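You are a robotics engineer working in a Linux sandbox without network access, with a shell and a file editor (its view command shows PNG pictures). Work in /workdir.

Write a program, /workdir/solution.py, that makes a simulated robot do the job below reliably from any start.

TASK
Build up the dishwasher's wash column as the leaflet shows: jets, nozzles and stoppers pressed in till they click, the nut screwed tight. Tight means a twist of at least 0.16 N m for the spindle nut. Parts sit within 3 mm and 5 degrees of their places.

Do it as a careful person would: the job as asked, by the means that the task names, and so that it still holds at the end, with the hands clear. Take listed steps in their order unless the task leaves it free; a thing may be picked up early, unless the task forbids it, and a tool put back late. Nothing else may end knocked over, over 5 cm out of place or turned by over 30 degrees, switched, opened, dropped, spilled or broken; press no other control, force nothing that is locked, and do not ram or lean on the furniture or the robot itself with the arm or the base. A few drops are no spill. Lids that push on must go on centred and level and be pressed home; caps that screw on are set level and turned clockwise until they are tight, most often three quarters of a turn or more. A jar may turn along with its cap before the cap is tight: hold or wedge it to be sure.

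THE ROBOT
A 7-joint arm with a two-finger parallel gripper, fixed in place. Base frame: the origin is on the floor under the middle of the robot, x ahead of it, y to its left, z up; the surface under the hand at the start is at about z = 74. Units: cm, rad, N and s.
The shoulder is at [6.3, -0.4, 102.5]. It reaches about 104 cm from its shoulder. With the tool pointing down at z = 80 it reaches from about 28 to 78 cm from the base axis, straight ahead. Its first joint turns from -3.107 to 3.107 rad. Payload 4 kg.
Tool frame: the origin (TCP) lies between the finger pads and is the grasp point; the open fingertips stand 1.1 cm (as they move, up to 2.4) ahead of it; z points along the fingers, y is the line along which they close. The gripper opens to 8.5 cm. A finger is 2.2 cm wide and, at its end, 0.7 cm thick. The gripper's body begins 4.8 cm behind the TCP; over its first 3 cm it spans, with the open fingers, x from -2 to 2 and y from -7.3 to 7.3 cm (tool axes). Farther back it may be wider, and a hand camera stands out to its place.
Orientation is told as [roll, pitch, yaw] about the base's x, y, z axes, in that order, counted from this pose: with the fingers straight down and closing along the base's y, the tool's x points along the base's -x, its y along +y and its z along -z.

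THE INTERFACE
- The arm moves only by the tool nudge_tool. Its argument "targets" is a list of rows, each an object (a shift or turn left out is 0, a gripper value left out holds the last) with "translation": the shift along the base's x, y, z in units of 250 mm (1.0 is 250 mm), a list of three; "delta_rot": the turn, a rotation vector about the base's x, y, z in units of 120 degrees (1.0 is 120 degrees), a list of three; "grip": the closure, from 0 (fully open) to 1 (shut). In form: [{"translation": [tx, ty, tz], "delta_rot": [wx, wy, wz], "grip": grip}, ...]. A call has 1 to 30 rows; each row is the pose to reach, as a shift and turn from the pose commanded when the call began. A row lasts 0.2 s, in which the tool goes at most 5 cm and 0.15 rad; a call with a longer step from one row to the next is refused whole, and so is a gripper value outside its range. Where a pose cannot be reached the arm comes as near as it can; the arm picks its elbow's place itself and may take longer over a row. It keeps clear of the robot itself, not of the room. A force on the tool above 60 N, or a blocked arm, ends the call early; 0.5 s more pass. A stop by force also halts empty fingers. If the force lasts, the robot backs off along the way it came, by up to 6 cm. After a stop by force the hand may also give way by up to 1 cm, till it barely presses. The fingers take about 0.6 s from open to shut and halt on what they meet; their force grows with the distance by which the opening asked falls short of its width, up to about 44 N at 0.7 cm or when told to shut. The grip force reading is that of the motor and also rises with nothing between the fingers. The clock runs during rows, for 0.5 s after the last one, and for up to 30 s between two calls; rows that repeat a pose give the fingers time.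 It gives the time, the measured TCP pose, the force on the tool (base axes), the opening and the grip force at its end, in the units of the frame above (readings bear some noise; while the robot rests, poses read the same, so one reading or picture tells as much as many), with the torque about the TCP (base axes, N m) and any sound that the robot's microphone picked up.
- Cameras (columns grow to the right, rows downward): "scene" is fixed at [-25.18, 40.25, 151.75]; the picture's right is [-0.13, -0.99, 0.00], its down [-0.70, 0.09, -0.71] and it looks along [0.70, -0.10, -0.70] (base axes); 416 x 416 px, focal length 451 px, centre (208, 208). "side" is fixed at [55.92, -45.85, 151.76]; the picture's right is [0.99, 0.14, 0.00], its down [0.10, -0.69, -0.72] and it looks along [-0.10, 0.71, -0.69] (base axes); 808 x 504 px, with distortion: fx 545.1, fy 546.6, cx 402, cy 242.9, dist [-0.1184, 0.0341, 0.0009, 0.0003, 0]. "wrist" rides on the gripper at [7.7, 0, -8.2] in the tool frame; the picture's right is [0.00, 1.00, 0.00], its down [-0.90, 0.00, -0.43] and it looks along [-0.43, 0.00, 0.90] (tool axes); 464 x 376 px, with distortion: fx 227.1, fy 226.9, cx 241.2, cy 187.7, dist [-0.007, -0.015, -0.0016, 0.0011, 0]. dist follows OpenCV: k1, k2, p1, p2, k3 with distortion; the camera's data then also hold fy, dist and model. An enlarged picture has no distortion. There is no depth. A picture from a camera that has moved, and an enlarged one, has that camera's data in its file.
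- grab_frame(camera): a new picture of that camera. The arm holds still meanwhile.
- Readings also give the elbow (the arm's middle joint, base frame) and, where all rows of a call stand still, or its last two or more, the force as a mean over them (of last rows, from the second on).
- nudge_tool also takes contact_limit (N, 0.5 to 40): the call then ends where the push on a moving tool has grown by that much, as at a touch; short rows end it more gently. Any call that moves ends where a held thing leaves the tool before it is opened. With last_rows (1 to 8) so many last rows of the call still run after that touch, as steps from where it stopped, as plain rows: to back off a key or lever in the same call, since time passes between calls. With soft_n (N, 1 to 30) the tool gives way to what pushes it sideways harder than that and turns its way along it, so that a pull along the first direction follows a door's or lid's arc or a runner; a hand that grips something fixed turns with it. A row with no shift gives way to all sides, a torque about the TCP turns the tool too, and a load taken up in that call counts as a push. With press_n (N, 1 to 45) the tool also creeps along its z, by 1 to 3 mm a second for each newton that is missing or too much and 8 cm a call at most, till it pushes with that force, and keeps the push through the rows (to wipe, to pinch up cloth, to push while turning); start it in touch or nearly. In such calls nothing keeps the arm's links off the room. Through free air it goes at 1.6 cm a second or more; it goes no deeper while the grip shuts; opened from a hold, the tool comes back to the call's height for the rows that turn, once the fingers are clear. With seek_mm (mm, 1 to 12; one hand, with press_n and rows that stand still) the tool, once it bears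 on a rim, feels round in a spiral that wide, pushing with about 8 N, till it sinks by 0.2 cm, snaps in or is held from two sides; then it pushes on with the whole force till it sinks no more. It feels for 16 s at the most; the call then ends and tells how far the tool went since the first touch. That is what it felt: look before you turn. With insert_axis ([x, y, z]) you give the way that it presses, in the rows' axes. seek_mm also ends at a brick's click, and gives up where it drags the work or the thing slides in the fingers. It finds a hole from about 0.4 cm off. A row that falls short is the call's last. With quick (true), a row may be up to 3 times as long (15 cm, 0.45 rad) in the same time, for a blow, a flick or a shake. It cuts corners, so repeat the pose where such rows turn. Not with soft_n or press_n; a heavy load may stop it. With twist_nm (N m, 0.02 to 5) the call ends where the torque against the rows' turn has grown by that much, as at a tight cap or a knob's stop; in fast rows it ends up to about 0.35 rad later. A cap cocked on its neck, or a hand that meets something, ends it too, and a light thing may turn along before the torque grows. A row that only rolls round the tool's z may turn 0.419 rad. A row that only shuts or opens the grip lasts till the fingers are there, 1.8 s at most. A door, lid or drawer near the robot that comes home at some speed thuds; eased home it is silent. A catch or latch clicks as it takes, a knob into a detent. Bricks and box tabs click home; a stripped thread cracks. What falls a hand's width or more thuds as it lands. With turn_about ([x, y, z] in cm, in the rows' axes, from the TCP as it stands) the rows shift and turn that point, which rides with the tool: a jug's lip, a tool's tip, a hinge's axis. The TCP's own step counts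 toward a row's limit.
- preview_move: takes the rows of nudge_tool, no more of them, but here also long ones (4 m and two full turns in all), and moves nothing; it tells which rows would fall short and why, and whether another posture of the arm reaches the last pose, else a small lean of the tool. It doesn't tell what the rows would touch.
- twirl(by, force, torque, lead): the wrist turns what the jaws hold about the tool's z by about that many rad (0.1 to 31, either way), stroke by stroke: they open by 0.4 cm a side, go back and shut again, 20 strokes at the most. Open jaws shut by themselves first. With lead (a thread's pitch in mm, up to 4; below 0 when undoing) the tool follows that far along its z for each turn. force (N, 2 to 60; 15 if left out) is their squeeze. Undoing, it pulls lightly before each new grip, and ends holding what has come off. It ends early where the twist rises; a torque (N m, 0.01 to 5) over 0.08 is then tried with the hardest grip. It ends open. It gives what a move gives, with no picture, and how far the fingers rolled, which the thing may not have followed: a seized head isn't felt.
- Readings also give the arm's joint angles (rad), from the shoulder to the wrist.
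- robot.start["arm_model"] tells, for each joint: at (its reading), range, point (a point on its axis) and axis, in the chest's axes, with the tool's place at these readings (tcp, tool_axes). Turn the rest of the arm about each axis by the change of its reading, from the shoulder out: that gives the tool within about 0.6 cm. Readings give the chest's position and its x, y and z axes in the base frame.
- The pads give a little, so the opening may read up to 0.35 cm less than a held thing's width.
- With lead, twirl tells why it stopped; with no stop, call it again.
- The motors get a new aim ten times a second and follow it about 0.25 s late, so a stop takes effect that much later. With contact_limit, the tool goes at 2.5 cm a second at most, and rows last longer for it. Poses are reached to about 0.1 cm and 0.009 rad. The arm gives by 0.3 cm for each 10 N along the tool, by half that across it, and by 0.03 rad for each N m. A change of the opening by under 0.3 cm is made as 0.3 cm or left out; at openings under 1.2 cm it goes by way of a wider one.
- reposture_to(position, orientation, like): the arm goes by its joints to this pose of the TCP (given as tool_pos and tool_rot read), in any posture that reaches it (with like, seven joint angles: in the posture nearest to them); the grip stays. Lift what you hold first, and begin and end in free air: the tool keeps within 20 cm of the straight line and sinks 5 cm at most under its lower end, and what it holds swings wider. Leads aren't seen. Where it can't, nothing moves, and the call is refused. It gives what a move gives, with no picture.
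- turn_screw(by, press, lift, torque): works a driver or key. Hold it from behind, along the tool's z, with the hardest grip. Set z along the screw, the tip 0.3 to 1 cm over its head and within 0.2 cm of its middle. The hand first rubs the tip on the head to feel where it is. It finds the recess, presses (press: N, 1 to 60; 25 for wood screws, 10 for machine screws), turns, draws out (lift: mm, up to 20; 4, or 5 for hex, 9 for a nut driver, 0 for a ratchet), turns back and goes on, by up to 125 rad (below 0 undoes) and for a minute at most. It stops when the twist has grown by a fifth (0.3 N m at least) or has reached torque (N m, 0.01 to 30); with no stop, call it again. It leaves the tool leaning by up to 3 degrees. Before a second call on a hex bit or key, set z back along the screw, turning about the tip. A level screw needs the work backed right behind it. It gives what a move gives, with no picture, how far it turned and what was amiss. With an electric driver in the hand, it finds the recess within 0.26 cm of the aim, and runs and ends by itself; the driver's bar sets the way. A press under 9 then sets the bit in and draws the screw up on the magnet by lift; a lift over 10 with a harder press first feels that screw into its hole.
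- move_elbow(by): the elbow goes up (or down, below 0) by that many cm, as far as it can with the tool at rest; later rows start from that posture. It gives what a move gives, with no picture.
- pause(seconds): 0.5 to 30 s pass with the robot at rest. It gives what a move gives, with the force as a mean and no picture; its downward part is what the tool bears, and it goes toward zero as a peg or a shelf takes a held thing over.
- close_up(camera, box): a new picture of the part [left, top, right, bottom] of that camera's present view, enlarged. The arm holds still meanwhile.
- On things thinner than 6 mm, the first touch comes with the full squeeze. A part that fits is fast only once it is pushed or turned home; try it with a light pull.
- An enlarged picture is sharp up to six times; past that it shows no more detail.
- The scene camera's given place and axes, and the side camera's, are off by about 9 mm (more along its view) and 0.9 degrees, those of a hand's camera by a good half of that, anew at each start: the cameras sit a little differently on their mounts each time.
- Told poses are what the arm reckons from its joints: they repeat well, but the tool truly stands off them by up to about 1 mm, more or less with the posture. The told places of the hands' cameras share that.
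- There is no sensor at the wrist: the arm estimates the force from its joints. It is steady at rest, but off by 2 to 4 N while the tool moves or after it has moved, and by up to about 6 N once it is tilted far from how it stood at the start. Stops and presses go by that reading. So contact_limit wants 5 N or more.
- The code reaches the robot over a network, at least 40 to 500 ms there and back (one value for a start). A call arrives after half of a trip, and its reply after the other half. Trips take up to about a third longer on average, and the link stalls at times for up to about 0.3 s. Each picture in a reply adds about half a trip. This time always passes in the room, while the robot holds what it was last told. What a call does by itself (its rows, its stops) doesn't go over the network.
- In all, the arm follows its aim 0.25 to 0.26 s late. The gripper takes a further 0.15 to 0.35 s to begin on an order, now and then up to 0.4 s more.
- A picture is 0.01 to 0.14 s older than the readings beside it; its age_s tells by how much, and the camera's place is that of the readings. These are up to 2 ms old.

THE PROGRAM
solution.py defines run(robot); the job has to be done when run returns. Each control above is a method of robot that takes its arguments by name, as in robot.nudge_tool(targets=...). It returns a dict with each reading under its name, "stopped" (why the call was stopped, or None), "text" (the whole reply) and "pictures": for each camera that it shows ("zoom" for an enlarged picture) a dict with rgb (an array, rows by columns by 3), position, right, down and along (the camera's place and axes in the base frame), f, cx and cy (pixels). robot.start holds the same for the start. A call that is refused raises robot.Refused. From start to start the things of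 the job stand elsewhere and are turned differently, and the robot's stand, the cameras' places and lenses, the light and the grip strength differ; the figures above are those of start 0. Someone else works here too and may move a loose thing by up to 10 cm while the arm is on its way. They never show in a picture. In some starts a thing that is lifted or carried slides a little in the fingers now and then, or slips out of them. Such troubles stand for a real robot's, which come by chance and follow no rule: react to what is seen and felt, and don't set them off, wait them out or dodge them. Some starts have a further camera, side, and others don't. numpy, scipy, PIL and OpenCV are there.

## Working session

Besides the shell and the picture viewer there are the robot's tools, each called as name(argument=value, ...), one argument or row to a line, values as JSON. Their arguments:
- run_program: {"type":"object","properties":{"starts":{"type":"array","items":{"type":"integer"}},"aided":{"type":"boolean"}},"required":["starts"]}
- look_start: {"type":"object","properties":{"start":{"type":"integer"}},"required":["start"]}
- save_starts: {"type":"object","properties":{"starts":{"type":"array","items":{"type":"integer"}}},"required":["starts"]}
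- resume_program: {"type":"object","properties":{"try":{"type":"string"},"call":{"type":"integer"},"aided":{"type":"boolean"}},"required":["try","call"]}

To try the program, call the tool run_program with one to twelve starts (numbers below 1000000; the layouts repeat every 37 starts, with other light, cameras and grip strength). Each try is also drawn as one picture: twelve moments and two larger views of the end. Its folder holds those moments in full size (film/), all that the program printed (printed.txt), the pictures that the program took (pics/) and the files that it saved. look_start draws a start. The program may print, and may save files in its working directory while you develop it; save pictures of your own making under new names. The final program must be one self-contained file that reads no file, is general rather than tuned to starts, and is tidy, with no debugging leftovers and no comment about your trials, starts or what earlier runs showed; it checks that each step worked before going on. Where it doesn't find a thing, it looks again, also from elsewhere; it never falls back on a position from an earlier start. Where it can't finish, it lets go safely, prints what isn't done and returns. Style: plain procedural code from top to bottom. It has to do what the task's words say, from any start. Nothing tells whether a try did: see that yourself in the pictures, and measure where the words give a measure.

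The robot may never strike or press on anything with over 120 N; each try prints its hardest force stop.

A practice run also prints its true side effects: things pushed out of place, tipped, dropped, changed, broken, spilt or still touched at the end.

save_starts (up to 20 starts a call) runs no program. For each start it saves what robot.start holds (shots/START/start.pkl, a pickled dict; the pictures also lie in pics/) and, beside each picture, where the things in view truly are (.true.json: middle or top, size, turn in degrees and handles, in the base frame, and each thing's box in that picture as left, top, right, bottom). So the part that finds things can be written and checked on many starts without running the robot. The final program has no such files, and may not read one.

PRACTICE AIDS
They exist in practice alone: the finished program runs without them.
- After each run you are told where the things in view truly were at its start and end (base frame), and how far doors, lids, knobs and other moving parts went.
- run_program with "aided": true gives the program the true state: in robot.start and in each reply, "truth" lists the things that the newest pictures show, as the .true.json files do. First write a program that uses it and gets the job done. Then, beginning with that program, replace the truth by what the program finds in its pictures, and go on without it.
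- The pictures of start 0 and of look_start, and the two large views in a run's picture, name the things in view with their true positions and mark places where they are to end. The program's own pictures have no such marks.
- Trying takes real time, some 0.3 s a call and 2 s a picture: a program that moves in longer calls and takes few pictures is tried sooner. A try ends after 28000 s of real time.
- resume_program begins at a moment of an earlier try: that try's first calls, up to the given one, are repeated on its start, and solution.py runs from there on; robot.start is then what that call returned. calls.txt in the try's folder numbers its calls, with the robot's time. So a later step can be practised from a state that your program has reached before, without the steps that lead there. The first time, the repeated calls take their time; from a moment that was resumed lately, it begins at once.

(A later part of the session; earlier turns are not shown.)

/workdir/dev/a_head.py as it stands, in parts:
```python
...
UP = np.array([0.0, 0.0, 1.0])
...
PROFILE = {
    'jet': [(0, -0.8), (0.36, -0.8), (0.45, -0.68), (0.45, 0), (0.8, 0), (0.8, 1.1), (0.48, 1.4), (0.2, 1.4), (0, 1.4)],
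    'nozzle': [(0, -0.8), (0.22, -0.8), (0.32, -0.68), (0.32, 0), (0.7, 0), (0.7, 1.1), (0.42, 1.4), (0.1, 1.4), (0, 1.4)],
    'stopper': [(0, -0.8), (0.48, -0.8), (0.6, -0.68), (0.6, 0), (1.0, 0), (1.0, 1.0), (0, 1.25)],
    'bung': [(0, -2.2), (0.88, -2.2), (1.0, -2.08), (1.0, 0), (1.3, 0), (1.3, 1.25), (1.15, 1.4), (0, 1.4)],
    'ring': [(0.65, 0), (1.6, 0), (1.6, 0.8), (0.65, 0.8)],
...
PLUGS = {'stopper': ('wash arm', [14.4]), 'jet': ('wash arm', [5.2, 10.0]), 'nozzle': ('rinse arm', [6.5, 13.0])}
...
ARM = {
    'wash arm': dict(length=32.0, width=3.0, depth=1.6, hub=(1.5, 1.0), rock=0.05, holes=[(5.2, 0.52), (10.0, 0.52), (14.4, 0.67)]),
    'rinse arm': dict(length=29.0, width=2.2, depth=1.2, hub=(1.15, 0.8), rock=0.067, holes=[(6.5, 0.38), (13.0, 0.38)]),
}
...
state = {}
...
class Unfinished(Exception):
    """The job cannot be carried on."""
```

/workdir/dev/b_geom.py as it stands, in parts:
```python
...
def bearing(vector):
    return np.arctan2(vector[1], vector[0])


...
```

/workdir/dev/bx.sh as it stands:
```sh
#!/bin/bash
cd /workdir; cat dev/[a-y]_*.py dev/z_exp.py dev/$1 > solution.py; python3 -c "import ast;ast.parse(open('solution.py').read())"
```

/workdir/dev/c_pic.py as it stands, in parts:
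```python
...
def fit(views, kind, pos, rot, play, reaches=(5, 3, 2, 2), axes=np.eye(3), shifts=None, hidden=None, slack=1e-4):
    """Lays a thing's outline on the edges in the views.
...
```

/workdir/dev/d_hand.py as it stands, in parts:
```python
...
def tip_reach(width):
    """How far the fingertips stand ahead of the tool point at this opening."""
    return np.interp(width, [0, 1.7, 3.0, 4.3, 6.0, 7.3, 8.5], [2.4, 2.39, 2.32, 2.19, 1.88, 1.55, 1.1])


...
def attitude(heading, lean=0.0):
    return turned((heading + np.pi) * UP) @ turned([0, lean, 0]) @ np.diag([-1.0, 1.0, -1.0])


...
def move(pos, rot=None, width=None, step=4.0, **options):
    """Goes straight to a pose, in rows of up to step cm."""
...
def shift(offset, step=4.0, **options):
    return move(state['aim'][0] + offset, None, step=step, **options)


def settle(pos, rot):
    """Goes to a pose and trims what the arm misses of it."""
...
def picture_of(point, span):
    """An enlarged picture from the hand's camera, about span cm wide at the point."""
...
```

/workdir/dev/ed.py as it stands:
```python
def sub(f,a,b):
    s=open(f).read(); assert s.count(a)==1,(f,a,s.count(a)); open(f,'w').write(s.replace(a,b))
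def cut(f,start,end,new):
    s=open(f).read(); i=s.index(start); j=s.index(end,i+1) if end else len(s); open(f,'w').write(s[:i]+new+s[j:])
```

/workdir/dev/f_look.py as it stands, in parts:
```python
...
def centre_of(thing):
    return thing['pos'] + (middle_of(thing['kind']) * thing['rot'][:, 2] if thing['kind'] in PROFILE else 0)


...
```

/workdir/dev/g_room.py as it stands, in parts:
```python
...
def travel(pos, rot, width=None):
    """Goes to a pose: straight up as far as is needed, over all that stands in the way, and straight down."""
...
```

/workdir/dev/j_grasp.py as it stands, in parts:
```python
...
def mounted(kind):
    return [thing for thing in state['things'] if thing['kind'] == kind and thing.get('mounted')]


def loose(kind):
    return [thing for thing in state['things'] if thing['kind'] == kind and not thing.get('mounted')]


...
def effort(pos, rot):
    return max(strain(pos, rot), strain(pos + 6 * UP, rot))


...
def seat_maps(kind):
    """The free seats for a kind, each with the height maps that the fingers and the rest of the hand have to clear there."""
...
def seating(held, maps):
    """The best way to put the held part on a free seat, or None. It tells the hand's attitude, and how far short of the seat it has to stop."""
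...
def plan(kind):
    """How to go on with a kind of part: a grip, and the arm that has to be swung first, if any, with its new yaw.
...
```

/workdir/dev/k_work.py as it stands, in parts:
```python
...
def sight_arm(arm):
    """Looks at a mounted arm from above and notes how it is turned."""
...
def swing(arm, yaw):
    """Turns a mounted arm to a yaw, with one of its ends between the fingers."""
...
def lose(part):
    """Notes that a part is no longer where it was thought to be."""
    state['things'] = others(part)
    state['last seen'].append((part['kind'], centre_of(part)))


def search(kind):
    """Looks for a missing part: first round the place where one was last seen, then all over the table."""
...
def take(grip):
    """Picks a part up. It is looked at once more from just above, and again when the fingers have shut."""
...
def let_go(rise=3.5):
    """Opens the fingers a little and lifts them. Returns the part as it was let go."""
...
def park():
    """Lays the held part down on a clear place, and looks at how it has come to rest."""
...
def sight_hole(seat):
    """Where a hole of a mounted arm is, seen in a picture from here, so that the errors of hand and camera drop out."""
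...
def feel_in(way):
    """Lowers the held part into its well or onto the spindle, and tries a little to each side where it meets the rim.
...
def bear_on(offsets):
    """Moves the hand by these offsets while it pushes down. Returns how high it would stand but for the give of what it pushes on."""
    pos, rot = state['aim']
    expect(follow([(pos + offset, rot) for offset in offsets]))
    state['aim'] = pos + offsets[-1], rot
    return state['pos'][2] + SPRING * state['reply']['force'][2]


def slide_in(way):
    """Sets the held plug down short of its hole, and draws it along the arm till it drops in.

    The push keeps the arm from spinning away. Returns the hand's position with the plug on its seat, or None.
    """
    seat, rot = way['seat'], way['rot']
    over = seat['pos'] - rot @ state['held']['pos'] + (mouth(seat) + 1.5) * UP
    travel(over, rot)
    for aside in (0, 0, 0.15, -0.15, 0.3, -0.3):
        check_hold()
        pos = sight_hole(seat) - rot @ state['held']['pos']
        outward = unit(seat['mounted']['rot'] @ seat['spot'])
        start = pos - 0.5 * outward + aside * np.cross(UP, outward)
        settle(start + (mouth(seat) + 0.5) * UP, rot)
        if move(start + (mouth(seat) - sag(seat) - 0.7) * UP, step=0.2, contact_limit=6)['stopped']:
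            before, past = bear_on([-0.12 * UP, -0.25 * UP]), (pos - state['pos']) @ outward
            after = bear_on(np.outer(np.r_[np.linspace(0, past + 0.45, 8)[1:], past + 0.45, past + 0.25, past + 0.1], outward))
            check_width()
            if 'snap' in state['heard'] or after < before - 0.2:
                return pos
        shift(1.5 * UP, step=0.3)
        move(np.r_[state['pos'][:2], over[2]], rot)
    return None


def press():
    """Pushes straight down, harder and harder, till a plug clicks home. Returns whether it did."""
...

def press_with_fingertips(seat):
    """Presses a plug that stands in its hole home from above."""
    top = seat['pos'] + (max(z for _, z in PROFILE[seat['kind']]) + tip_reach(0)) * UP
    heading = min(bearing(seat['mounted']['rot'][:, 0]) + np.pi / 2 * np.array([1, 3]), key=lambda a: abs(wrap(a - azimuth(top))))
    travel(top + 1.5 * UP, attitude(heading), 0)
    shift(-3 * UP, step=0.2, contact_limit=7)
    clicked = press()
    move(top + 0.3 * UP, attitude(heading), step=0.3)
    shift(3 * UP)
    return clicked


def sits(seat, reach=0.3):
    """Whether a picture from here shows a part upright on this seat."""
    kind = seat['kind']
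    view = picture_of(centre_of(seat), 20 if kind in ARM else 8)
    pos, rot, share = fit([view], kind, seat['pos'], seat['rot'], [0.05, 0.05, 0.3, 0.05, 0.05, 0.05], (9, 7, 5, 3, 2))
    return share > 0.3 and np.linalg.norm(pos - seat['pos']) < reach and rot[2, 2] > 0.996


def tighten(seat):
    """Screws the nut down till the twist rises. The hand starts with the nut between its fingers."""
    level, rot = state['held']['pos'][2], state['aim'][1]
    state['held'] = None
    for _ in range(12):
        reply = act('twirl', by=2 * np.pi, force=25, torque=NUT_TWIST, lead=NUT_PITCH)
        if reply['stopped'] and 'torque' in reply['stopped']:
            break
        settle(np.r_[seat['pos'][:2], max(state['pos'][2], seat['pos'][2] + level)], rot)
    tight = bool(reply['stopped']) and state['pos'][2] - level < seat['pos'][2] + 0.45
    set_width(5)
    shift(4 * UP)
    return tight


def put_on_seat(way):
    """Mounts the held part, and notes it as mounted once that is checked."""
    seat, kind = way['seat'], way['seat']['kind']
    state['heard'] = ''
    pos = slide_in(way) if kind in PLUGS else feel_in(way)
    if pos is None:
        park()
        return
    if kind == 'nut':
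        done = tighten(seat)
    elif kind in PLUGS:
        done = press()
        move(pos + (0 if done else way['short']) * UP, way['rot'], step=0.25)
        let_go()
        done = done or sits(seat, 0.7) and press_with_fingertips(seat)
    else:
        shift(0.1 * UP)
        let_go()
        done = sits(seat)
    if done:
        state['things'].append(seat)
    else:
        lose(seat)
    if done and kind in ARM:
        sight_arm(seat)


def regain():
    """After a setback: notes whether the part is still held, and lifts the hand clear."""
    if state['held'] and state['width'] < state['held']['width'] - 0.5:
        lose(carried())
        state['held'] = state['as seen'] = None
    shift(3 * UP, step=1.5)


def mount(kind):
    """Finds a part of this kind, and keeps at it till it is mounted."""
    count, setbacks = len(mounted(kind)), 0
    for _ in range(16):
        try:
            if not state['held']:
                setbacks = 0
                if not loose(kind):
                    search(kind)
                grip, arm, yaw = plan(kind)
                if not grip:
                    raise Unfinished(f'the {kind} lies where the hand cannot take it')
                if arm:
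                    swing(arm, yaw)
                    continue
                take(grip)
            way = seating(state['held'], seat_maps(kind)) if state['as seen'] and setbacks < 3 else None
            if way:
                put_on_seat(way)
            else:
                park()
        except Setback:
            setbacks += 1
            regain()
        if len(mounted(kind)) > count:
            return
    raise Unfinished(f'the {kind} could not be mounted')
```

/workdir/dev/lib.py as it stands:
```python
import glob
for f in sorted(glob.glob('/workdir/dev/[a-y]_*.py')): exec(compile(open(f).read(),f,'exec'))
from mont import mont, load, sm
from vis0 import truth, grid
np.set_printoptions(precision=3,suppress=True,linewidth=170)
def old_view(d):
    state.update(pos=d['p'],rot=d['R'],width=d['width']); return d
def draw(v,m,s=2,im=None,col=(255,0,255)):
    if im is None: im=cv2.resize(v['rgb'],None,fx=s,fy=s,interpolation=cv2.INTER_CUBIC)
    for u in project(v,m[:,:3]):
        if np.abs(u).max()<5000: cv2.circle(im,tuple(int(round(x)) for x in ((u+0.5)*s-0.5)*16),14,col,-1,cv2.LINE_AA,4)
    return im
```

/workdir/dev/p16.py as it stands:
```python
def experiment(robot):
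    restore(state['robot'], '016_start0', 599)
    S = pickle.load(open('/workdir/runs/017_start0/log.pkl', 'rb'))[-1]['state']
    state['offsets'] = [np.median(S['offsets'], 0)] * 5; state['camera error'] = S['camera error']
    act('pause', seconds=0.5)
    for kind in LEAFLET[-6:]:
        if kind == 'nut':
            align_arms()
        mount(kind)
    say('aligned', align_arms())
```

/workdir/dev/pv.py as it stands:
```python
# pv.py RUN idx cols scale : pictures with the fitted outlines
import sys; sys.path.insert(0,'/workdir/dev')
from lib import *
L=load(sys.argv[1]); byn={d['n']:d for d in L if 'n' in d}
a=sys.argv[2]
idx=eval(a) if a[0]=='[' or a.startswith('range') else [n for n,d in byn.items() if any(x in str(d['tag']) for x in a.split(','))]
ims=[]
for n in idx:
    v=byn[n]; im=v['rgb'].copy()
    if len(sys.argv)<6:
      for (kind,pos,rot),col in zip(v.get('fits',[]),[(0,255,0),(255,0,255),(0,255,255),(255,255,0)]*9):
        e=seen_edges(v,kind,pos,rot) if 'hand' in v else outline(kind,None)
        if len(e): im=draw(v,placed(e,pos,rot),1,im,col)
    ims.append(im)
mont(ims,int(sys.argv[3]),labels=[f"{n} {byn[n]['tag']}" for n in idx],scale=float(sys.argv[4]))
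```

resume_program(
  try="016_start0",
  call=599,
)

```text
start 0: the program ran to its end; ended at 1296 s after 291 calls; force stops 0; side effects: none; picture: runs/023_start0/film.png
truly, at the start (base frame, cm): wash column middle [47.8, 27.4, 81.1], turned -149.0 degrees; filter cup middle [43.0, 50.9, 76.1], turned -135.0 degrees; filter cup middle [68.7, 26.2, 76.1], turned 156.0 degrees; drain bung middle [72.8, 19.1, 76.2], turned -45.0 degrees; slip ring middle [25.4, 33.2, 74.8], turned -45.0 degrees; slip ring middle [55.4, 9.6, 74.8], turned 82.0 degrees; spacer bush middle [31.7, 37.2, 75.2], turned 13.0 degrees; wash arm middle [24.4, 51.3, 76.5], turned 45.0 degrees; rinse arm middle [78.0, 14.7, 76.2], turned -142.0 degrees; wash jet middle [12.6, 46.7, 74.8], turned 125.0 degrees; wash jet middle [19.1, 35.5, 75.2], turned 27.0 degrees; wash jet middle [27.6, 44.6, 75.7], turned -45.0 degrees; wash jet middle [18.4, 52.6, 74.8], turned -125.0 degrees; arm stopper middle [36.3, 49.1, 75.4], turned 53.0 degrees; arm stopper middle [38.2, 55.2, 75.6], turned -45.0 degrees; rinse nozzle middle [63.4, 0.0, 75.1], turned 143.0 degrees
truly, at the end (base frame, cm): wash column middle [47.8, 27.4, 81.1], turned -149.0 degrees; filter cup middle [53.8, 29.7, 76.5], turned -172.0 degrees; filter cup middle [43.1, 23.3, 76.5], turned 93.0 degrees; drain bung middle [45.3, 31.3, 76.6], turned -32.0 degrees; slip ring middle [25.4, 33.3, 74.8], turned -45.0 degrees; slip ring middle [47.8, 27.4, 79.4], turned 62.0 degrees; spacer bush middle [47.7, 27.4, 83.2], turned -76.0 degrees; wash arm middle [47.8, 27.4, 81.1], turned 33.0 degrees; rinse arm middle [47.7, 27.4, 85.0], turned -175.0 degrees; wash jet middle [52.1, 30.2, 81.7], turned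 -71.0 degrees; wash jet middle [43.4, 24.6, 81.7], turned 58.0 degrees; wash jet middle [56.2, 32.8, 81.7], turned -59.0 degrees; wash jet middle [39.3, 22.0, 81.7], turned 160.0 degrees; arm stopper middle [35.6, 19.6, 81.7], turned -48.0 degrees; arm stopper middle [60.0, 35.2, 81.7], turned -12.0 degrees; rinse nozzle middle [34.8, 26.3, 85.5], turned -149.0 degrees
 1289 888 ENDED Unfinished('the nozzle lies where the hand cannot take it')
```

```bash
cd /workdir/dev; cat ../runs/023_start0/out.txt | cut -c1-190
```

```text
  856 601 MOUNT nozzle
  856 601   plan nozzle seat [66.48 12.88 75.69] tilt 0 lean 0 0 head 18 w 1.40 2.80 cost 0.55 0.00 short 0 
  860 603     fit refit_loose nozzle share 0.94 d [-0.   -0.01  0.12] turn [0. 0. 0.] #2
  866 608     held d [ 0.1   0.   -0.15] y -0.00 -0 [0.72, 0.72] #3
  867 609    taken w 1.40 held [-0.05  0.    2.59] lean -0 [0.96, 0.72, 0.72] #3
  867 609   seat [13.  0.  0.] lean -0 head 3 short 0.00
  870 612     held d [-0.01  0.    0.01] y -0.00 0 [0.74, 0.74] #4
  870 613     arm rinse arm share 0.85 d [-0.06 -0.05  0.02] dyaw -0.07 off -0.58 #5
  875 615    .slide_in 6 p [54.3, 16.66, 87.79] F [1.5, 0.7, 2.2] w 1.40 43.90 stop stopped in row 10: the force on the tool changed b 
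  876 616     bear 87.84 [54.3  16.74 87.71] [0.6, 0.7, 4.7]
  879 617     bear 87.66 [54.46 16.38 87.56] [0.0, 0.7, 3.7]
  881 620     held d [-0.02  0.    0.01] y -0.01 0 [0.74, 0.74] #6
  881 621     arm rinse arm share 0.89 d [-0.1   0.02  0.01] dyaw 1.70 off 1.12 #7
  890 626    .slide_in 6 p [54.61, 17.03, 87.79] F [1.0, 0.4, 1.9] w 1.40 43.70 stop stopped in row 11: the force on the tool changed b 
  891 627     bear 87.88 [54.55 17.09 87.73] [0.4, -0.5, 5.7]
  894 628     bear 87.67 [54.81 16.58 87.61] [-0.2, 1.2, 2.3]
  894 628    fed h -0.19 sag 0.87 
  897 631    .press  p [54.93, 16.67, 86.64] F [1.1, 2.8, 11.0] w 1.40 43.90 stop  snap
  897 631    press True [ 0.14  0.17 -0.96] [1.1, 2.8, 11.0]
  902 634 MOUNT nozzle
  902 634   plan nozzle PARK [63.43  0.11 75.09] tilt 90 lean 0 0 head 53 w 1.40 2.80 cost 0.17 0.24 short  
  908 637     fit refit_loose nozzle share 0.97 d [0.01 0.01 0.16] turn [-0.  0. -0.] #9
  918 643    rise 0.08
  922 647    taken w 1.36 held [0.35 0.   1.73] lean -90 [0.74, 0.74, 0.74] #9
  922 647   > park
  943 660   identify nozzle [65.21  3.2  75.23] share 0.95 [65.2   3.08 75.28] [ 0.76  0.65 -0.  ] #11
  943 660   plan nozzle seat [65.2   3.08 75.09] tilt 90 lean -5 85 head 37 w 1.40 2.80 cost 0.89 0.44 short 0 
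  948 662     fit refit_loose nozzle share 0.95 d [-0.02 -0.02  0.12] turn [-0.  0. -0.] #12
  958 668    rise 0.08
  961 672     held d [ 0.14  0.   -0.1 ] y -0.00 -0 [0.85, 0.85] #13
  963 673    taken w 1.36 held [-1.11  0.    1.93] lean 85 [0.74, 0.85, 0.85] #13
  963 673   seat [-13.   0.   0.] lean 85 head -86 short 0.03
  971 676     held d [-0.01  0.    0.01] y -0.00 0 [0.85, 0.83] #14
  971 677     arm rinse arm share 0.92 d [-0.07  0.01 -0.01] dyaw -0.27 off 0.86 #15
  979 682    .slide_in 6 p [39.61, 39.23, 86.49] F [3.7, 0.8, 3.5] w 1.36 44.00 stop stopped in row 10: the force on the tool changed b 
  980 683     bear 86.56 [39.62 39.3  86.4 ] [3.3, 1.1, 6.1]
  983 684     bear 86.38 [39.4  39.64 86.27] [5.1, -1.3, 4.1]
  986 687     held d [ 0.    0.   -0.01] y -0.00 2 [0.85, 0.85] #16
  986 688     arm rinse arm share 0.97 d [-0.04 -0.06 -0.  ] dyaw 0.34 off 1.20 #17
  991 691    .slide_in 6 p [39.63, 39.08, 86.5] F [2.8, 0.8, 2.7] w 1.36 43.80 stop stopped in row 10: the force on the tool changed b 
  992 692     bear 86.57 [39.64 39.2  86.41] [3.1, 0.9, 6.0]
  995 693     bear 86.41 [39.42 39.6  86.29] [3.6, -2.4, 4.6]
  998 696     held d [ 0.01  0.   -0.02] y -0.00 3 [0.85, 0.86] #18
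  998 697     arm rinse arm share 0.94 d [-0.03 -0.05  0.  ] dyaw 0.17 off 1.36 #19
 1002 699    .slide_in 6 p [39.46, 39.14, 86.46] F [4.4, -0.5, 3.3] w 1.36 43.70 stop stopped in row 10: the force on the tool changed b 
 1003 700     bear 86.57 [39.46 39.21 86.39] [3.2, -0.4, 6.8]
 1006 701     bear 86.35 [39.27 39.46 86.24] [4.1, 0.4, 4.0]
 1006 701    fed h -0.24 sag 0.87 
 1015 709    press False [ 0.2   0.17 -1.26] [2.1, -0.8, 39.8]
 1021 713     fit sits nozzle share 0.14 d [ 0.    0.01 -0.04] turn [-0.  1. -0.] #20
 1021 713    sits False
 1021 713   plan nozzle PARK [73.13 -0.69 74.69] tilt 90 lean 0 0 head 33 w 2.20 3.60 cost 0.37 0.38 short  
 1032 717     fit refit_loose nozzle share 0.83 d [-0.01 -0.02  0.13] turn [-0. -0. -0.] #21
 1039 721    rise 0.08
 1046 726    taken w 2.18 held [0.02 0.27 1.72] lean 5 [0.85, 0.85, 0.86] #21
 1046 726   > park
 1062 737   identify nozzle [65.2   3.24 75.24] share 0.95 [65.33  3.64 75.32] [ 0.93 -0.36 -0.01] #23
 1062 737   plan nozzle seat [65.33  3.64 75.1 ] tilt 90 lean -5 85 head -24 w 1.40 2.80 cost 0.89 0.46 short 0 
 1067 740     fit refit_loose nozzle share 0.96 d [-0.02  0.02  0.1 ] turn [ 0.  0. -0.] #24
 1074 744    rise 0.09
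 1076 747     held d [ 0.13  0.   -0.11] y -0.00 -0 [0.81, 0.81] #25
 1078 748    taken w 1.40 held [-1.17  0.    1.92] lean 85 [0.86, 0.81, 0.81] #25
 1078 748   seat [-13.   0.   0.] lean 85 head -87 short 0.00
 1085 752     held d [-0.01  0.    0.01] y -0.00 -0 [0.81, 0.81] #26
 1085 753     arm rinse arm share 0.63 d [-0.04 -0.   -0.01] dyaw 1.99 off 3.36 #27
 1087 754    .slide_in  p [39.25, 38.86, 87.92] F [4.3, 0.6, 4.3] w 1.40 43.70 stop  snap
 1091 757    .slide_in 6 p [39.27, 38.88, 87.81] F [3.9, 0.5, 6.0] w 1.40 43.40 stop stopped in row 6: the force on the tool changed by 
 1092 758     bear 87.99 [39.27 38.98 87.75] [2.9, 1.2, 9.0]
 1095 759     bear 87.92 [38.94 39.39 87.71] [4.3, -1.9, 8.0]
 1095 759    fed h 1.21 sag 0.87 snap
 1095 759    press True [0. 0. 0.] [4.3, -1.9, 8.0]
 1100 762 MOUNT nozzle
 1100 762   plan nozzle PARK [68.02 -2.59 74.69] tilt 91 lean 0 0 head -41 w 2.29 3.09 cost 0.65 0.40 short  
 1107 765     fit refit_loose nozzle share 0.85 d [ 0.02 -0.04  0.22] turn [-0.  0. -0.] #29
 1114 769    rise 0.07
 1119 773    taken w 2.22 held [-0.49 -0.35  1.69] lean 92 [0.81, 0.81, 0.81] #29
 1119 773   > park
 1138 785   identify nozzle [65.22  3.24 75.25] share 0.91 [65.38  3.42 75.26] [ 0.97 -0.24 -0.01] #31
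 1138 785   plan nozzle seat [65.38  3.42 75.1 ] tilt 91 lean -5 86 head -17 w 1.40 2.80 cost 0.88 0.46 short 0 SWING 60
 1138 785   > swing
 1142 787     arm rinse arm share 0.72 d [-0.02 -0.   -0.  ] dyaw 0.83 off 4.19 #32
 1162 796     arm rinse arm share 0.75 d [-0.03  0.08  0.  ] dyaw -0.23 off 63.13 #33
 1162 796   plan nozzle seat [65.38  3.42 75.1 ] tilt 91 lean -5 86 head -17 w 1.40 2.80 cost 0.88 0.46 short 0 
 1168 799     fit refit_loose nozzle share 0.97 d [-0.02 -0.02  0.06] turn [-0. -0. -0.] #34
 1177 805    rise 0.04
 1180 808     held d [ 0.11  0.   -0.15] y -0.00 -1 [0.9, 0.9] #35
 1181 809    taken w 1.36 held [-1.18  0.    1.97] lean 85 [0.81, 0.9, 0.9] #35
 1181 809   seat [6.5 0.  0. ] lean 85 head 71 short 0.00
 1192 814     held d [-0.03  0.    0.03] y 0.00 -0 [0.84, 0.84] #36
 1192 815     arm rinse arm share 1.00 d [-0.01 -0.    0.  ] dyaw 0.00 off 63.13 #37
 1196 817    .slide_in 6 p [54.2, 26.23, 86.93] F [1.8, 0.4, 2.7] w 1.36 44.30 stop stopped in row 8: the force on the tool changed by 
 1198 818     bear 87.06 [54.22 26.31 86.92] [1.6, 0.1, 5.2]
 1200 819    .bear_on  p [54.63, 26.27, 86.76] F [0.4, -0.4, 4.2] w 1.36 43.60 stop  thud
 1200 819     bear 86.88 [54.65 26.35 86.77] [0.4, -0.4, 4.2]
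 1204 822     held d [-0.02  0.    0.03] y 0.00 -0 [0.85, 0.85] #38
 1204 823     arm rinse arm share 1.00 d [-0.03 -0.    0.  ] dyaw 0.33 off 63.46 #39
 1208 825    .slide_in 6 p [54.12, 26.26, 86.91] F [3.7, 1.6, 3.1] w 1.36 44.00 stop stopped in row 8: the force on the tool changed by 
 1209 826     bear 87.07 [54.14 26.34 86.88] [3.3, 1.2, 7.1]
 1212 827     bear 86.84 [54.68 26.37 86.76] [-1.0, 0.1, 3.0]
 1212 827    fed h 0.21 sag 0.44 thud
 1220 834    press False [-0.05  0.11 -0.83] [-1.3, -2.9, 38.7]
 1225 838     fit sits nozzle share 0.86 d [-0.08 -0.05  0.1 ] turn [-1. -1.  0.] #40
 1225 838    sits True
 1225 838   > press_with_fingertips
 1232 840    .press_with_fingertips 7 p [54.35, 28.04, 88.78] F [0.5, 0.8, 2.4] w 0.00 31.20 stop stopped in row 13: the force on the tool changed b 
 1234 841    .press  p [54.38, 28.03, 88.54] F [1.0, 0.1, 10.0] w 0.00 30.30 stop  snap
 1234 841    press True [ 0.03 -0.01 -0.24] [1.0, 0.1, 10.0]
 1236 843 MOUNT nozzle
 1236 843   > search
 1246 851   identify nozzle [33.03 22.57 75.09] share 0.00 [31.13 23.36 75.05] [ 0.71 -0.02 -0.71] #45
 1251 855   identify nozzle [33.03 22.57 75.09] share 0.01 [31.2  23.42 75.46] [ 0.01 -0.02 -1.  ] #47
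 1289 888   identify nozzle [65.63 38.37 75.09] share 0.94 [65.94 38.46 74.73] [-0.96  0.26 -0.01] #67
 1289 888 ENDED Unfinished('the nozzle lies where the hand cannot take it')
```

```bash
cd /workdir/dev; python3 pv.py 023_start0 "[18,19,20,26,27,32,39,40]" 4 0.8
```

```text
(no output)
```

View /workdir/m.png

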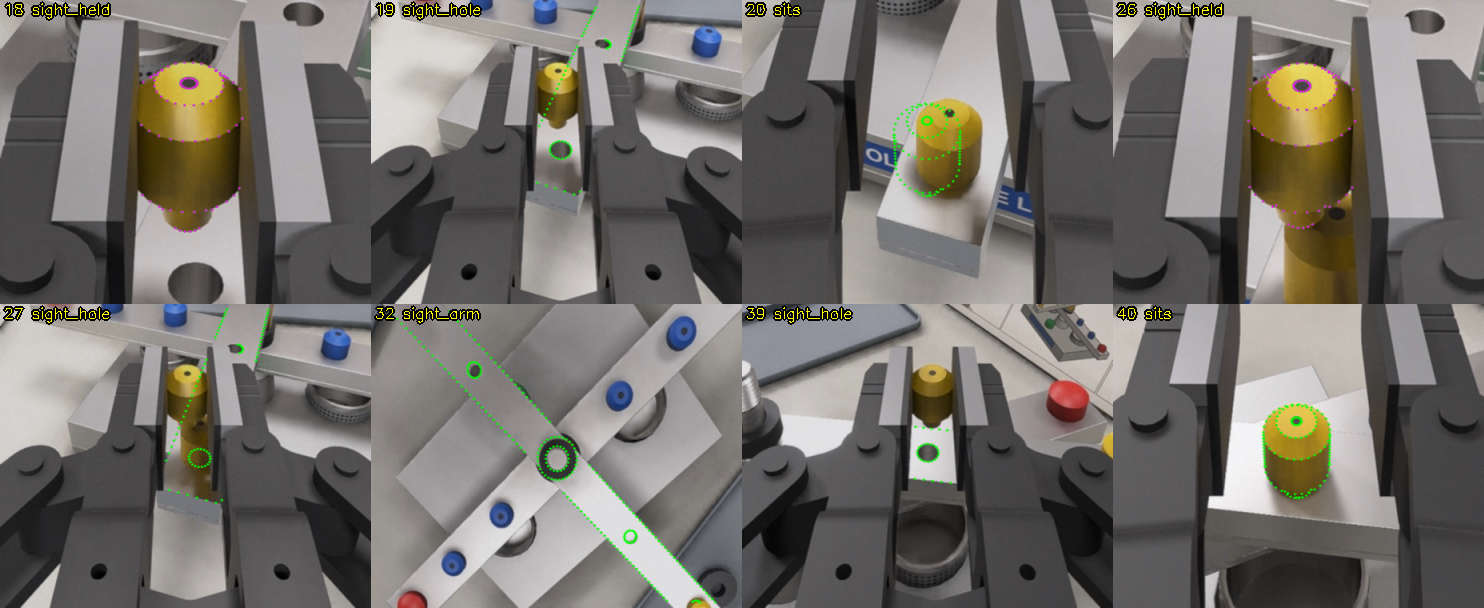

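```bash
cd /workdir/dev; python3 - <<'EOF'
from ed import *
sub('k_work.py',"""            after = bear_on(np.outer(np.r_[np.linspace(0, past + 0.45, 8)[1:], past + 0.45, past + 0.25, past + 0.1], outward))
""","""            draw = [(past + 0.45) * share * outward for share in np.arange(1, 8) / 7]
            after = bear_on(draw + [(past + back) * outward - depth * UP for back, depth in ((0.45, 0.1), (0.4, 0.2), (0.25, 0.25), (0.1, 0.25))])
""")
cut('k_work.py','def press_with_fingertips','def tighten','''def sits(seat, reach=0.3, slant=0.09):
    """Whether a picture from here shows a part upright on this seat."""
    kind = seat['kind']
    view = picture_of(centre_of(seat), 20 if kind in ARM else 8)
    pos, rot, share = fit([view], kind, seat['pos'], seat['rot'], [0.05, 0.05, 0.3, 0.05, 0.05, 0.05], (9, 7, 5, 3, 2))
    return share > 0.3 and np.linalg.norm(pos - seat['pos']) < reach and rot[2, 2] > np.cos(slant)


def press_with_fingertips(plug):
    """Presses a plug home that was left standing in its hole."""
    arm, height = plug['mounted'], max(z for _, z in PROFILE[plug['kind']]) + tip_reach(0)
    sight_arm(arm)
    rot = min((attitude(bearing(arm['rot'][:, 0]) + turn) for turn in np.pi / 2 * np.arange(4)), key=lambda rot: effort(plug['pos'] + height * UP, rot))
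    travel(plug['pos'] + (height + 2) * UP, rot, 0)
    top = sight_hole(plug) + height * UP
    if not sits(plug, 0.7, 0.3):
        lose(plug)
        return
    settle(top + UP, rot)
    shift(-2.7 * UP, step=0.2, contact_limit=7)
    plug['standing'] = not press()
    move(top + 0.3 * UP, rot, step=0.3)
    shift(3 * UP)


''')
cut('k_work.py','def put_on_seat','def regain','''def put_on_seat(way):
    """Mounts the held part, and notes it as mounted once that is checked."""
    seat, kind = way['seat'], way['seat']['kind']
    state['heard'] = ''
    pos = slide_in(way) if kind in PLUGS else feel_in(way)
    if pos is None:
        park()
        return
    if kind == 'nut':
        done = tighten(seat)
    elif kind in PLUGS:
        seat['standing'], done = not press(), True
        move(pos + way['short'] * UP, way['rot'], step=0.25)
        let_go()
    else:
        shift(0.1 * UP)
        let_go()
        done = sits(seat)
    if done:
        state['things'].append(seat)
    else:
        lose(seat)
    if done and kind in ARM:
        sight_arm(seat)


''')
cut('k_work.py','def mount(kind)',None,'''def fetch(kind):
    """Takes a part of this kind, or first swings an arm out of the way of that."""
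    if not loose(kind):
        search(kind)
    grip, arm, yaw = plan(kind)
    if not grip:
        raise Unfinished(f'the {kind} lies where the hand cannot take it')
    if arm:
        swing(arm, yaw)
    else:
        take(grip)


def mount(kind):
    """Finds a part of this kind, and keeps at it till it is mounted."""
    count, setbacks = len(mounted(kind)), 0
    for _ in range(30):
        standing = [plug for plug in mounted(kind) if plug.get('standing')]
        try:
            if standing:
                press_with_fingertips(standing[0])
            elif len(mounted(kind)) > count:
                return
            elif not state['held']:
                setbacks = 0
                fetch(kind)
            elif state['as seen'] and setbacks < 3 and (way := seating(state['held'], seat_maps(kind))):
                put_on_seat(way)
            else:
                park()
        except Setback:
            setbacks += 1
            regain()
    raise Unfinished(f'the {kind} could not be mounted')
''')
EOF
./bx.sh p16.py; python3 --version
```

```text
Python 3.13.15
```

resume_program(
  try="016_start0",
  call=599,
)

```text
start 0: the program ran to its end; ended at 1437 s after 328 calls; force stops 0; side effects: none; picture: runs/024_start0/film.png
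truly, at the start (base frame, cm): wash column middle [47.8, 27.4, 81.1], turned -149.0 degrees; filter cup middle [43.0, 50.9, 76.1], turned -135.0 degrees; filter cup middle [68.7, 26.2, 76.1], turned 156.0 degrees; drain bung middle [72.8, 19.1, 76.2], turned -45.0 degrees; slip ring middle [25.4, 33.2, 74.8], turned -45.0 degrees; slip ring middle [55.4, 9.6, 74.8], turned 82.0 degrees; spacer bush middle [31.7, 37.2, 75.2], turned 13.0 degrees; wash arm middle [24.4, 51.3, 76.5], turned 45.0 degrees; rinse arm middle [78.0, 14.7, 76.2], turned -142.0 degrees; wash jet middle [12.6, 46.7, 74.8], turned 125.0 degrees; wash jet middle [19.1, 35.5, 75.2], turned 27.0 degrees; wash jet middle [27.6, 44.6, 75.7], turned -45.0 degrees; wash jet middle [18.4, 52.6, 74.8], turned -125.0 degrees; arm stopper middle [36.3, 49.1, 75.4], turned 53.0 degrees; arm stopper middle [38.2, 55.2, 75.6], turned -45.0 degrees; rinse nozzle middle [63.4, 0.0, 75.1], turned 143.0 degrees
truly, at the end (base frame, cm): wash column middle [47.8, 27.4, 81.1], turned -149.0 degrees; filter cup middle [53.8, 29.7, 76.5], turned -172.0 degrees; filter cup middle [43.1, 23.3, 76.5], turned 93.0 degrees; drain bung middle [45.3, 31.3, 76.6], turned -32.0 degrees; slip ring middle [47.7, 27.4, 86.4], turned -160.0 degrees; slip ring middle [47.8, 27.4, 79.4], turned 61.0 degrees; spacer bush middle [47.8, 27.4, 83.2], turned -77.0 degrees; wash arm middle [47.8, 27.4, 81.1], turned 31.0 degrees; rinse arm middle [47.7, 27.4, 85.0], turned 92.0 degrees; wash jet middle [52.3, 30.1, 81.7], turned -72.0 degrees; wash jet middle [43.4, 24.7, 81.7], turned 57.0 degrees; wash jet middle [56.4, 32.6, 81.7], turned -60.0 degrees; wash jet middle [39.3, 22.2, 81.7], turned 158.0 degrees; arm stopper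 middle [35.5, 19.8, 81.7], turned -50.0 degrees; arm stopper middle [60.2, 35.0, 81.7], turned -13.0 degrees; rinse nozzle middle [47.3, 40.4, 85.6], turned 121.0 degrees
ile "solution.py", line 1785, in g
    r = f(*a, **k)
  File "solution.py", line 381, in act
    reply = getattr(state['robot'], name)(**arguments)
           ~~~~~~~~~~~~^^
Refused: row 1 steps farther than a row can; nothing moved
```

```bash
cd /workdir/dev; cat ../runs/024_start0/out.txt | grep -v "held d\|refit_loose\|rise\|identify" | cut -c1-190; tail -8 ../runs/024_start0/calls.txt | cut -c1-600
```

```text
  856 601 MOUNT nozzle
  856 601   plan nozzle seat [66.48 12.88 75.69] tilt 0 lean 0 0 head 18 w 1.40 2.80 cost 0.55 0.00 short 0 
  869 610    taken w 1.40 held [-0.01  0.    2.54] lean -1 [0.96, 0.7, 0.7] #3
  869 610   seat [13.  0.  0.] lean -1 head 3 short 0.00
  872 614     arm rinse arm share 0.87 d [-0.07 -0.03  0.02] dyaw -0.09 off -0.59 #5
  878 618    .slide_in 6 p [54.26, 16.71, 87.75] F [1.1, -1.1, 2.6] w 1.40 43.50 stop stopped in row 10: the force on the tool changed b 
  879 619     bear 87.86 [54.27 16.79 87.71] [1.2, -0.8, 5.5]
  882 620     bear 87.62 [54.51 16.42 87.42] [0.7, 1.3, 7.3]
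  882 620    fed h -0.34 sag 0.87 
  885 622    .press  p [54.56, 16.42, 86.63] F [0.0, 0.5, 11.7] w 1.40 43.40 stop  snap
  885 622    press True [ 0.07  0.08 -0.78] [0.0, 0.5, 11.7]
  889 625 MOUNT nozzle
  889 625   plan nozzle PARK [63.43  0.11 75.09] tilt 90 lean 0 0 head 53 w 1.40 2.80 cost 0.17 0.23 short  
  906 635    taken w 1.36 held [0.26 0.   1.72] lean -90 [0.7, 0.72, 0.72] #7
  906 635   > park
  926 648   plan nozzle seat [65.14  3.12 75.09] tilt 90 lean -5 85 head 36 w 1.40 2.80 cost 0.90 0.43 short 0 
  943 659    taken w 1.36 held [-1.16  0.    1.94] lean 85 [0.72, 0.85, 0.85] #11
  943 659   seat [-13.   0.   0.] lean 85 head -86 short 0.00
  950 663     arm rinse arm share 0.94 d [-0.06  0.01 -0.01] dyaw 0.03 off -0.56 #13
  955 665    .slide_in 6 p [39.95, 39.46, 86.48] F [2.4, 0.5, 4.1] w 1.36 43.60 stop stopped in row 11: the force on the tool changed b 
  956 666     bear 86.57 [39.92 39.51 86.42] [1.3, 1.7, 5.7]
  959 667     bear 86.37 [39.83 39.87 86.16] [5.1, -0.5, 7.9]
  959 667    fed h -0.32 sag 0.87 
  962 669    .press  p [39.82, 39.78, 85.37] F [4.3, 0.2, 11.7] w 1.36 43.80 stop  snap
  962 669    press True [ 0.01 -0.01 -0.78] [4.3, 0.2, 11.7]
  966 672 MOUNT nozzle
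  966 672   plan nozzle PARK [73.13 -0.69 74.69] tilt 90 lean 0 0 head 33 w 2.20 3.60 cost 0.37 0.38 short  
  993 686    taken w 2.18 held [-0.03  0.32  1.73] lean 14 [0.85, 0.8, 0.8] #15
  993 686   > park
 1009 697   plan nozzle seat [65.46  3.47 75.1 ] tilt 91 lean -5 86 head -24 w 1.40 2.80 cost 0.88 0.46 short 0 SWING 60
 1009 697   > swing
 1015 699     arm rinse arm share 0.80 d [ 0.06 -0.02 -0.  ] dyaw 1.22 off 0.66 #18
 1033 708     arm rinse arm share 0.76 d [-0.02  0.06  0.  ] dyaw -0.30 off 59.14 #19
 1033 708   plan nozzle seat [65.46  3.47 75.1 ] tilt 91 lean -5 86 head -24 w 1.40 2.80 cost 0.88 0.75 short 0 
 1054 723    taken w 1.36 held [-1.2   0.    1.92] lean 85 [0.8, 0.91, 0.9] #21
 1054 723   seat [6.5 0.  0. ] lean 85 head 62 short 0.00
 1066 729     arm rinse arm share 1.00 d [0. 0. 0.] dyaw -0.40 off 58.74 #23
 1070 731    .slide_in 6 p [53.86, 25.74, 86.9] F [2.7, 0.1, 2.7] w 1.36 43.70 stop stopped in row 9: the force on the tool changed by 
 1072 732     bear 87.08 [53.88 25.86 86.87] [2.3, 0.0, 8.0]
 1074 733     bear 86.80 [54.38 25.89 86.62] [1.9, 1.2, 6.8]
 1074 733    fed h 0.07 sag 0.44 
 1081 739    press False [-0.01  0.16 -0.71] [1.6, 0.5, 38.0]
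 1087 742   > press_with_fingertips
 1092 746     arm rinse arm share 0.84 d [-0.02 -0.08 -0.  ] dyaw 0.06 off 58.81 #24
 1097 748     arm rinse arm share 0.95 d [ 0.   -0.03  0.  ] dyaw -0.14 off 58.67 #25
 1097 749     fit sits nozzle share 0.35 d [-0.01 -0.03 -0.08] turn [ 0.  0. -0.] #26
 1097 749    sits True
 1102 752    .press_with_fingertips 7 p [54.31, 27.45, 88.85] F [1.5, -0.4, 3.1] w 0.00 33.30 stop stopped in row 9: the force on the tool changed by 
 1104 753    .press  p [54.31, 27.49, 88.59] F [1.1, -0.8, 8.2] w 0.00 33.40 stop  snap
 1104 753    press True [ 0.    0.04 -0.26] [1.1, -0.8, 8.2]
 1106 755 MOUNT nozzle
 1106 755   plan nozzle PARK [68.02 -2.59 74.69] tilt 91 lean 0 0 head -41 w 2.29 3.09 cost 0.65 0.25 short  
 1124 767    taken w 2.22 held [-0.46 -0.28  1.65] lean 92 [0.9, 0.86, 0.86] #28
 1124 767   > park
 1140 778   plan nozzle seat [65.29  3.13 75.1 ] tilt 91 lean -5 86 head -18 w 1.40 2.80 cost 0.89 0.60 short 0 SWING 30
 1140 778   > swing
 1144 780     arm rinse arm share 0.80 d [-0.09 -0.03 -0.  ] dyaw 0.45 off 59.11 #31
 1161 789     arm rinse arm share 0.59 d [-0.01  0.04  0.  ] dyaw -0.21 off 88.45 #32
 1161 789   plan nozzle seat [65.29  3.13 75.1 ] tilt 91 lean -5 86 head -18 w 1.40 2.80 cost 0.89 0.60 short 0 
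 1180 802    taken w 1.36 held [-1.12  0.    1.93] lean 85 [0.86, 0.9, 0.89] #34
 1180 802   seat [-6.5  0.   0. ] lean 85 head -93 short 0.02
 1188 808     arm rinse arm share 0.83 d [-0.07 -0.04 -0.  ] dyaw -0.58 off 87.87 #36
 1192 810    .slide_in 6 p [41.48, 26.08, 86.94] F [3.6, -0.2, 2.5] w 1.36 43.80 stop stopped in row 8: the force on the tool changed by 
 1193 811     bear 87.12 [41.51 26.16 86.91] [3.0, -0.3, 7.6]
 1196 812     bear 86.83 [41.12 25.97 86.68] [6.1, 1.6, 5.4]
 1196 812    fed h 0.21 sag 0.44 
 1198 813    .press  p [41.15, 25.88, 86.11] F [4.5, 1.4, 11.9] w 1.36 43.80 stop  snap
 1198 813    press True [ 0.05 -0.01 -0.56] [4.5, 1.4, 11.9]
 1202 816 MOUNT ring
 1202 816   plan ring seat [25.42 33.41 74.79] tilt 0 lean 0 -0 head -30 w 3.20 4.60 cost 0.75 0.00 short 0 
 1220 827    taken w 3.08 held [-0.04  0.    2.38] lean 0 [0.84, 0.97, 0.97] #39
 1220 827   seat [0. 0. 9.] lean 0 head -2 short 0.00
 1229 833    .feel_in 7 p [47.79, 27.44, 89.19] F [1.2, 0.2, 1.3] w 3.08 43.90 stop stopped in row 3: the force on the tool changed by 
 1229 833    fed h 0.83 sag 0.00 
 1232 837     fit sits ring share 0.81 d [0.01 0.   0.19] turn [0. 0. 0.] #41
 1232 837    sits True
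 1232 837   > align_arms
 1234 839     arm wash arm share 0.55 d [-0.01  0.03  0.  ] dyaw 0.17 off 1.50 #42
 1236 841     arm rinse arm share 0.56 d [ 0.01 -0.   -0.  ] dyaw 0.35 off 88.22 #43
 1236 841   > swing
 1238 843     arm rinse arm share 0.59 d [ 0.01  0.   -0.  ] dyaw -0.01 off 88.21 #44
 1258 852     arm rinse arm share 0.76 d [-0.04 -0.01 -0.  ] dyaw 0.67 off 0.67 #45
 1260 854     arm wash arm share 0.78 d [-0.   -0.01 -0.  ] dyaw -0.21 off 1.29 #46
 1262 856     arm rinse arm share 0.75 d [-0.02  0.01 -0.  ] dyaw -0.00 off 0.67 #47
 1262 856   > swing
 1264 858     arm wash arm share 0.76 d [ 0.   -0.02 -0.  ] dyaw 0.01 off 1.30 #48
 1283 870     arm wash arm share 0.65 d [-0.   -0.01 -0.  ] dyaw 0.39 off 0.39 #49
 1283 870   > swing
 1285 872     arm rinse arm share 0.79 d [-0.05 -0.03 -0.  ] dyaw -0.77 off -0.10 #50
 1300 881     arm rinse arm share 0.81 d [-0.04 -0.02 -0.  ] dyaw 0.10 off 0.10 #51
 1302 883     arm wash arm share 0.75 d [-0.02 -0.   -0.  ] dyaw 0.05 off 0.44 #52
 1304 885     arm rinse arm share 0.75 d [-0.03 -0.02 -0.  ] dyaw 0.01 off 0.11 #53
 1304 885 MOUNT nut
 1304 885   plan nut seat [59.41 15.03 75.18] tilt 2 lean 0 0 head -31 w 3.20 4.60 cost 0.53 0.00 short 0 SWING -30
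 1304 885   > swing
 1307 887     arm rinse arm share 0.75 d [-0.03 -0.02 -0.  ] dyaw -0.00 off 0.11 #55
 1325 899     arm rinse arm share 0.80 d [-0.06 -0.   -0.  ] dyaw 0.64 off -29.25 #56
 1325 899   plan nut seat [59.41 15.03 75.18] tilt 2 lean 0 0 head -31 w 3.20 4.60 cost 0.53 0.00 short 0 
 1340 909    taken w 3.12 held [-0.01  0.    2.62] lean 1 [0.9, 0.79, 0.79] #58
 1340 909   seat [0.  0.  9.8] lean 1 head -2 short 0.00
 1347 914    .feel_in 7 p [47.76, 27.42, 90.6] F [2.1, -0.8, 0.8] w 3.12 43.30 stop stopped in row 8: the force on the tool changed by 
 1347 914    fed h 1.20 sag 0.00 
 1370 915   twirl p [47.79, 27.47, 90.46] F [1.4, 0.3, -0.5] w 4.64 0.20 stop  
 1403 920   twirl p [47.8, 27.43, 90.29] F [1.7, 0.1, 0.5] w 4.56 0.10 stop  
 1433 923   twirl p [47.74, 27.45, 90.17] F [1.8, 0.5, 0.1] w 4.56 0.00 stop  
 1436 924 ENDED Traceback (most recent call last):
  File "solution.py", line 1842, in run
    experiment(robot)
    ~~~~~~~~~~^^^^^^^
  File "solution.py", line 1874, in experiment
    mount(kind)
    ~~~~~^^^^^^
  File "solution.py", line 1785, in g
    r = f(*a, **k)
  File "solution.py", line 1700, in mount
    put_on_seat(way)
    ~~~~~~~~~~~^^^^^
  File "solution.py", line 1785, in g
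    r = f(*a, **k)
  File "solution.py", line 1648, in put_on_seat
    done = tighten(seat)
  File "solution.py", line 1785, in g
    r = f(*a, **k)
  File "solution.py", line 1632, in tighten
    settle(np.r_[seat['pos'][:2], max(state['pos'][2], seat['pos'][2] + level)], rot)
    ~~~~~~^^^^^^^^^^^^^^^^^^^^^^^^^^^^^^^^^^^^^^^^^^^^^^^^^^^^^^^^^^^^^^^^^^^^^^^^^^^
  File "solution.py", line 433, in settle
    move(pos, rot)
    ~~~~^^^^^^^^^^
  File "solution.py", line 424, in move
    return follow([(start + share * (pos - start), turned(share * turn) @ start_rot) for share in shares], width, **options)
  File "solution.py", line 407, in follow
    reply = act('nudge_tool', targets=rows, **options)
  File "solution.py", line 1785, in g
    r = f(*a, **k)
  File "solution.py", line 381, in act
    reply = getattr(state['robot'], name)(**arguments)
           ~~~~~~~~~~~~^^
Refused: row 1 steps farther than a row can; nothing moved

919 1379.6 s nudge_tool
920 1403.0 s twirl
921 1408.3 s nudge_tool
922 1409.6 s nudge_tool
923 1432.9 s twirl
924 1435.7 s nudge_tool
925 1436.1 s grab_frame
926 1436.4 s close_up
```

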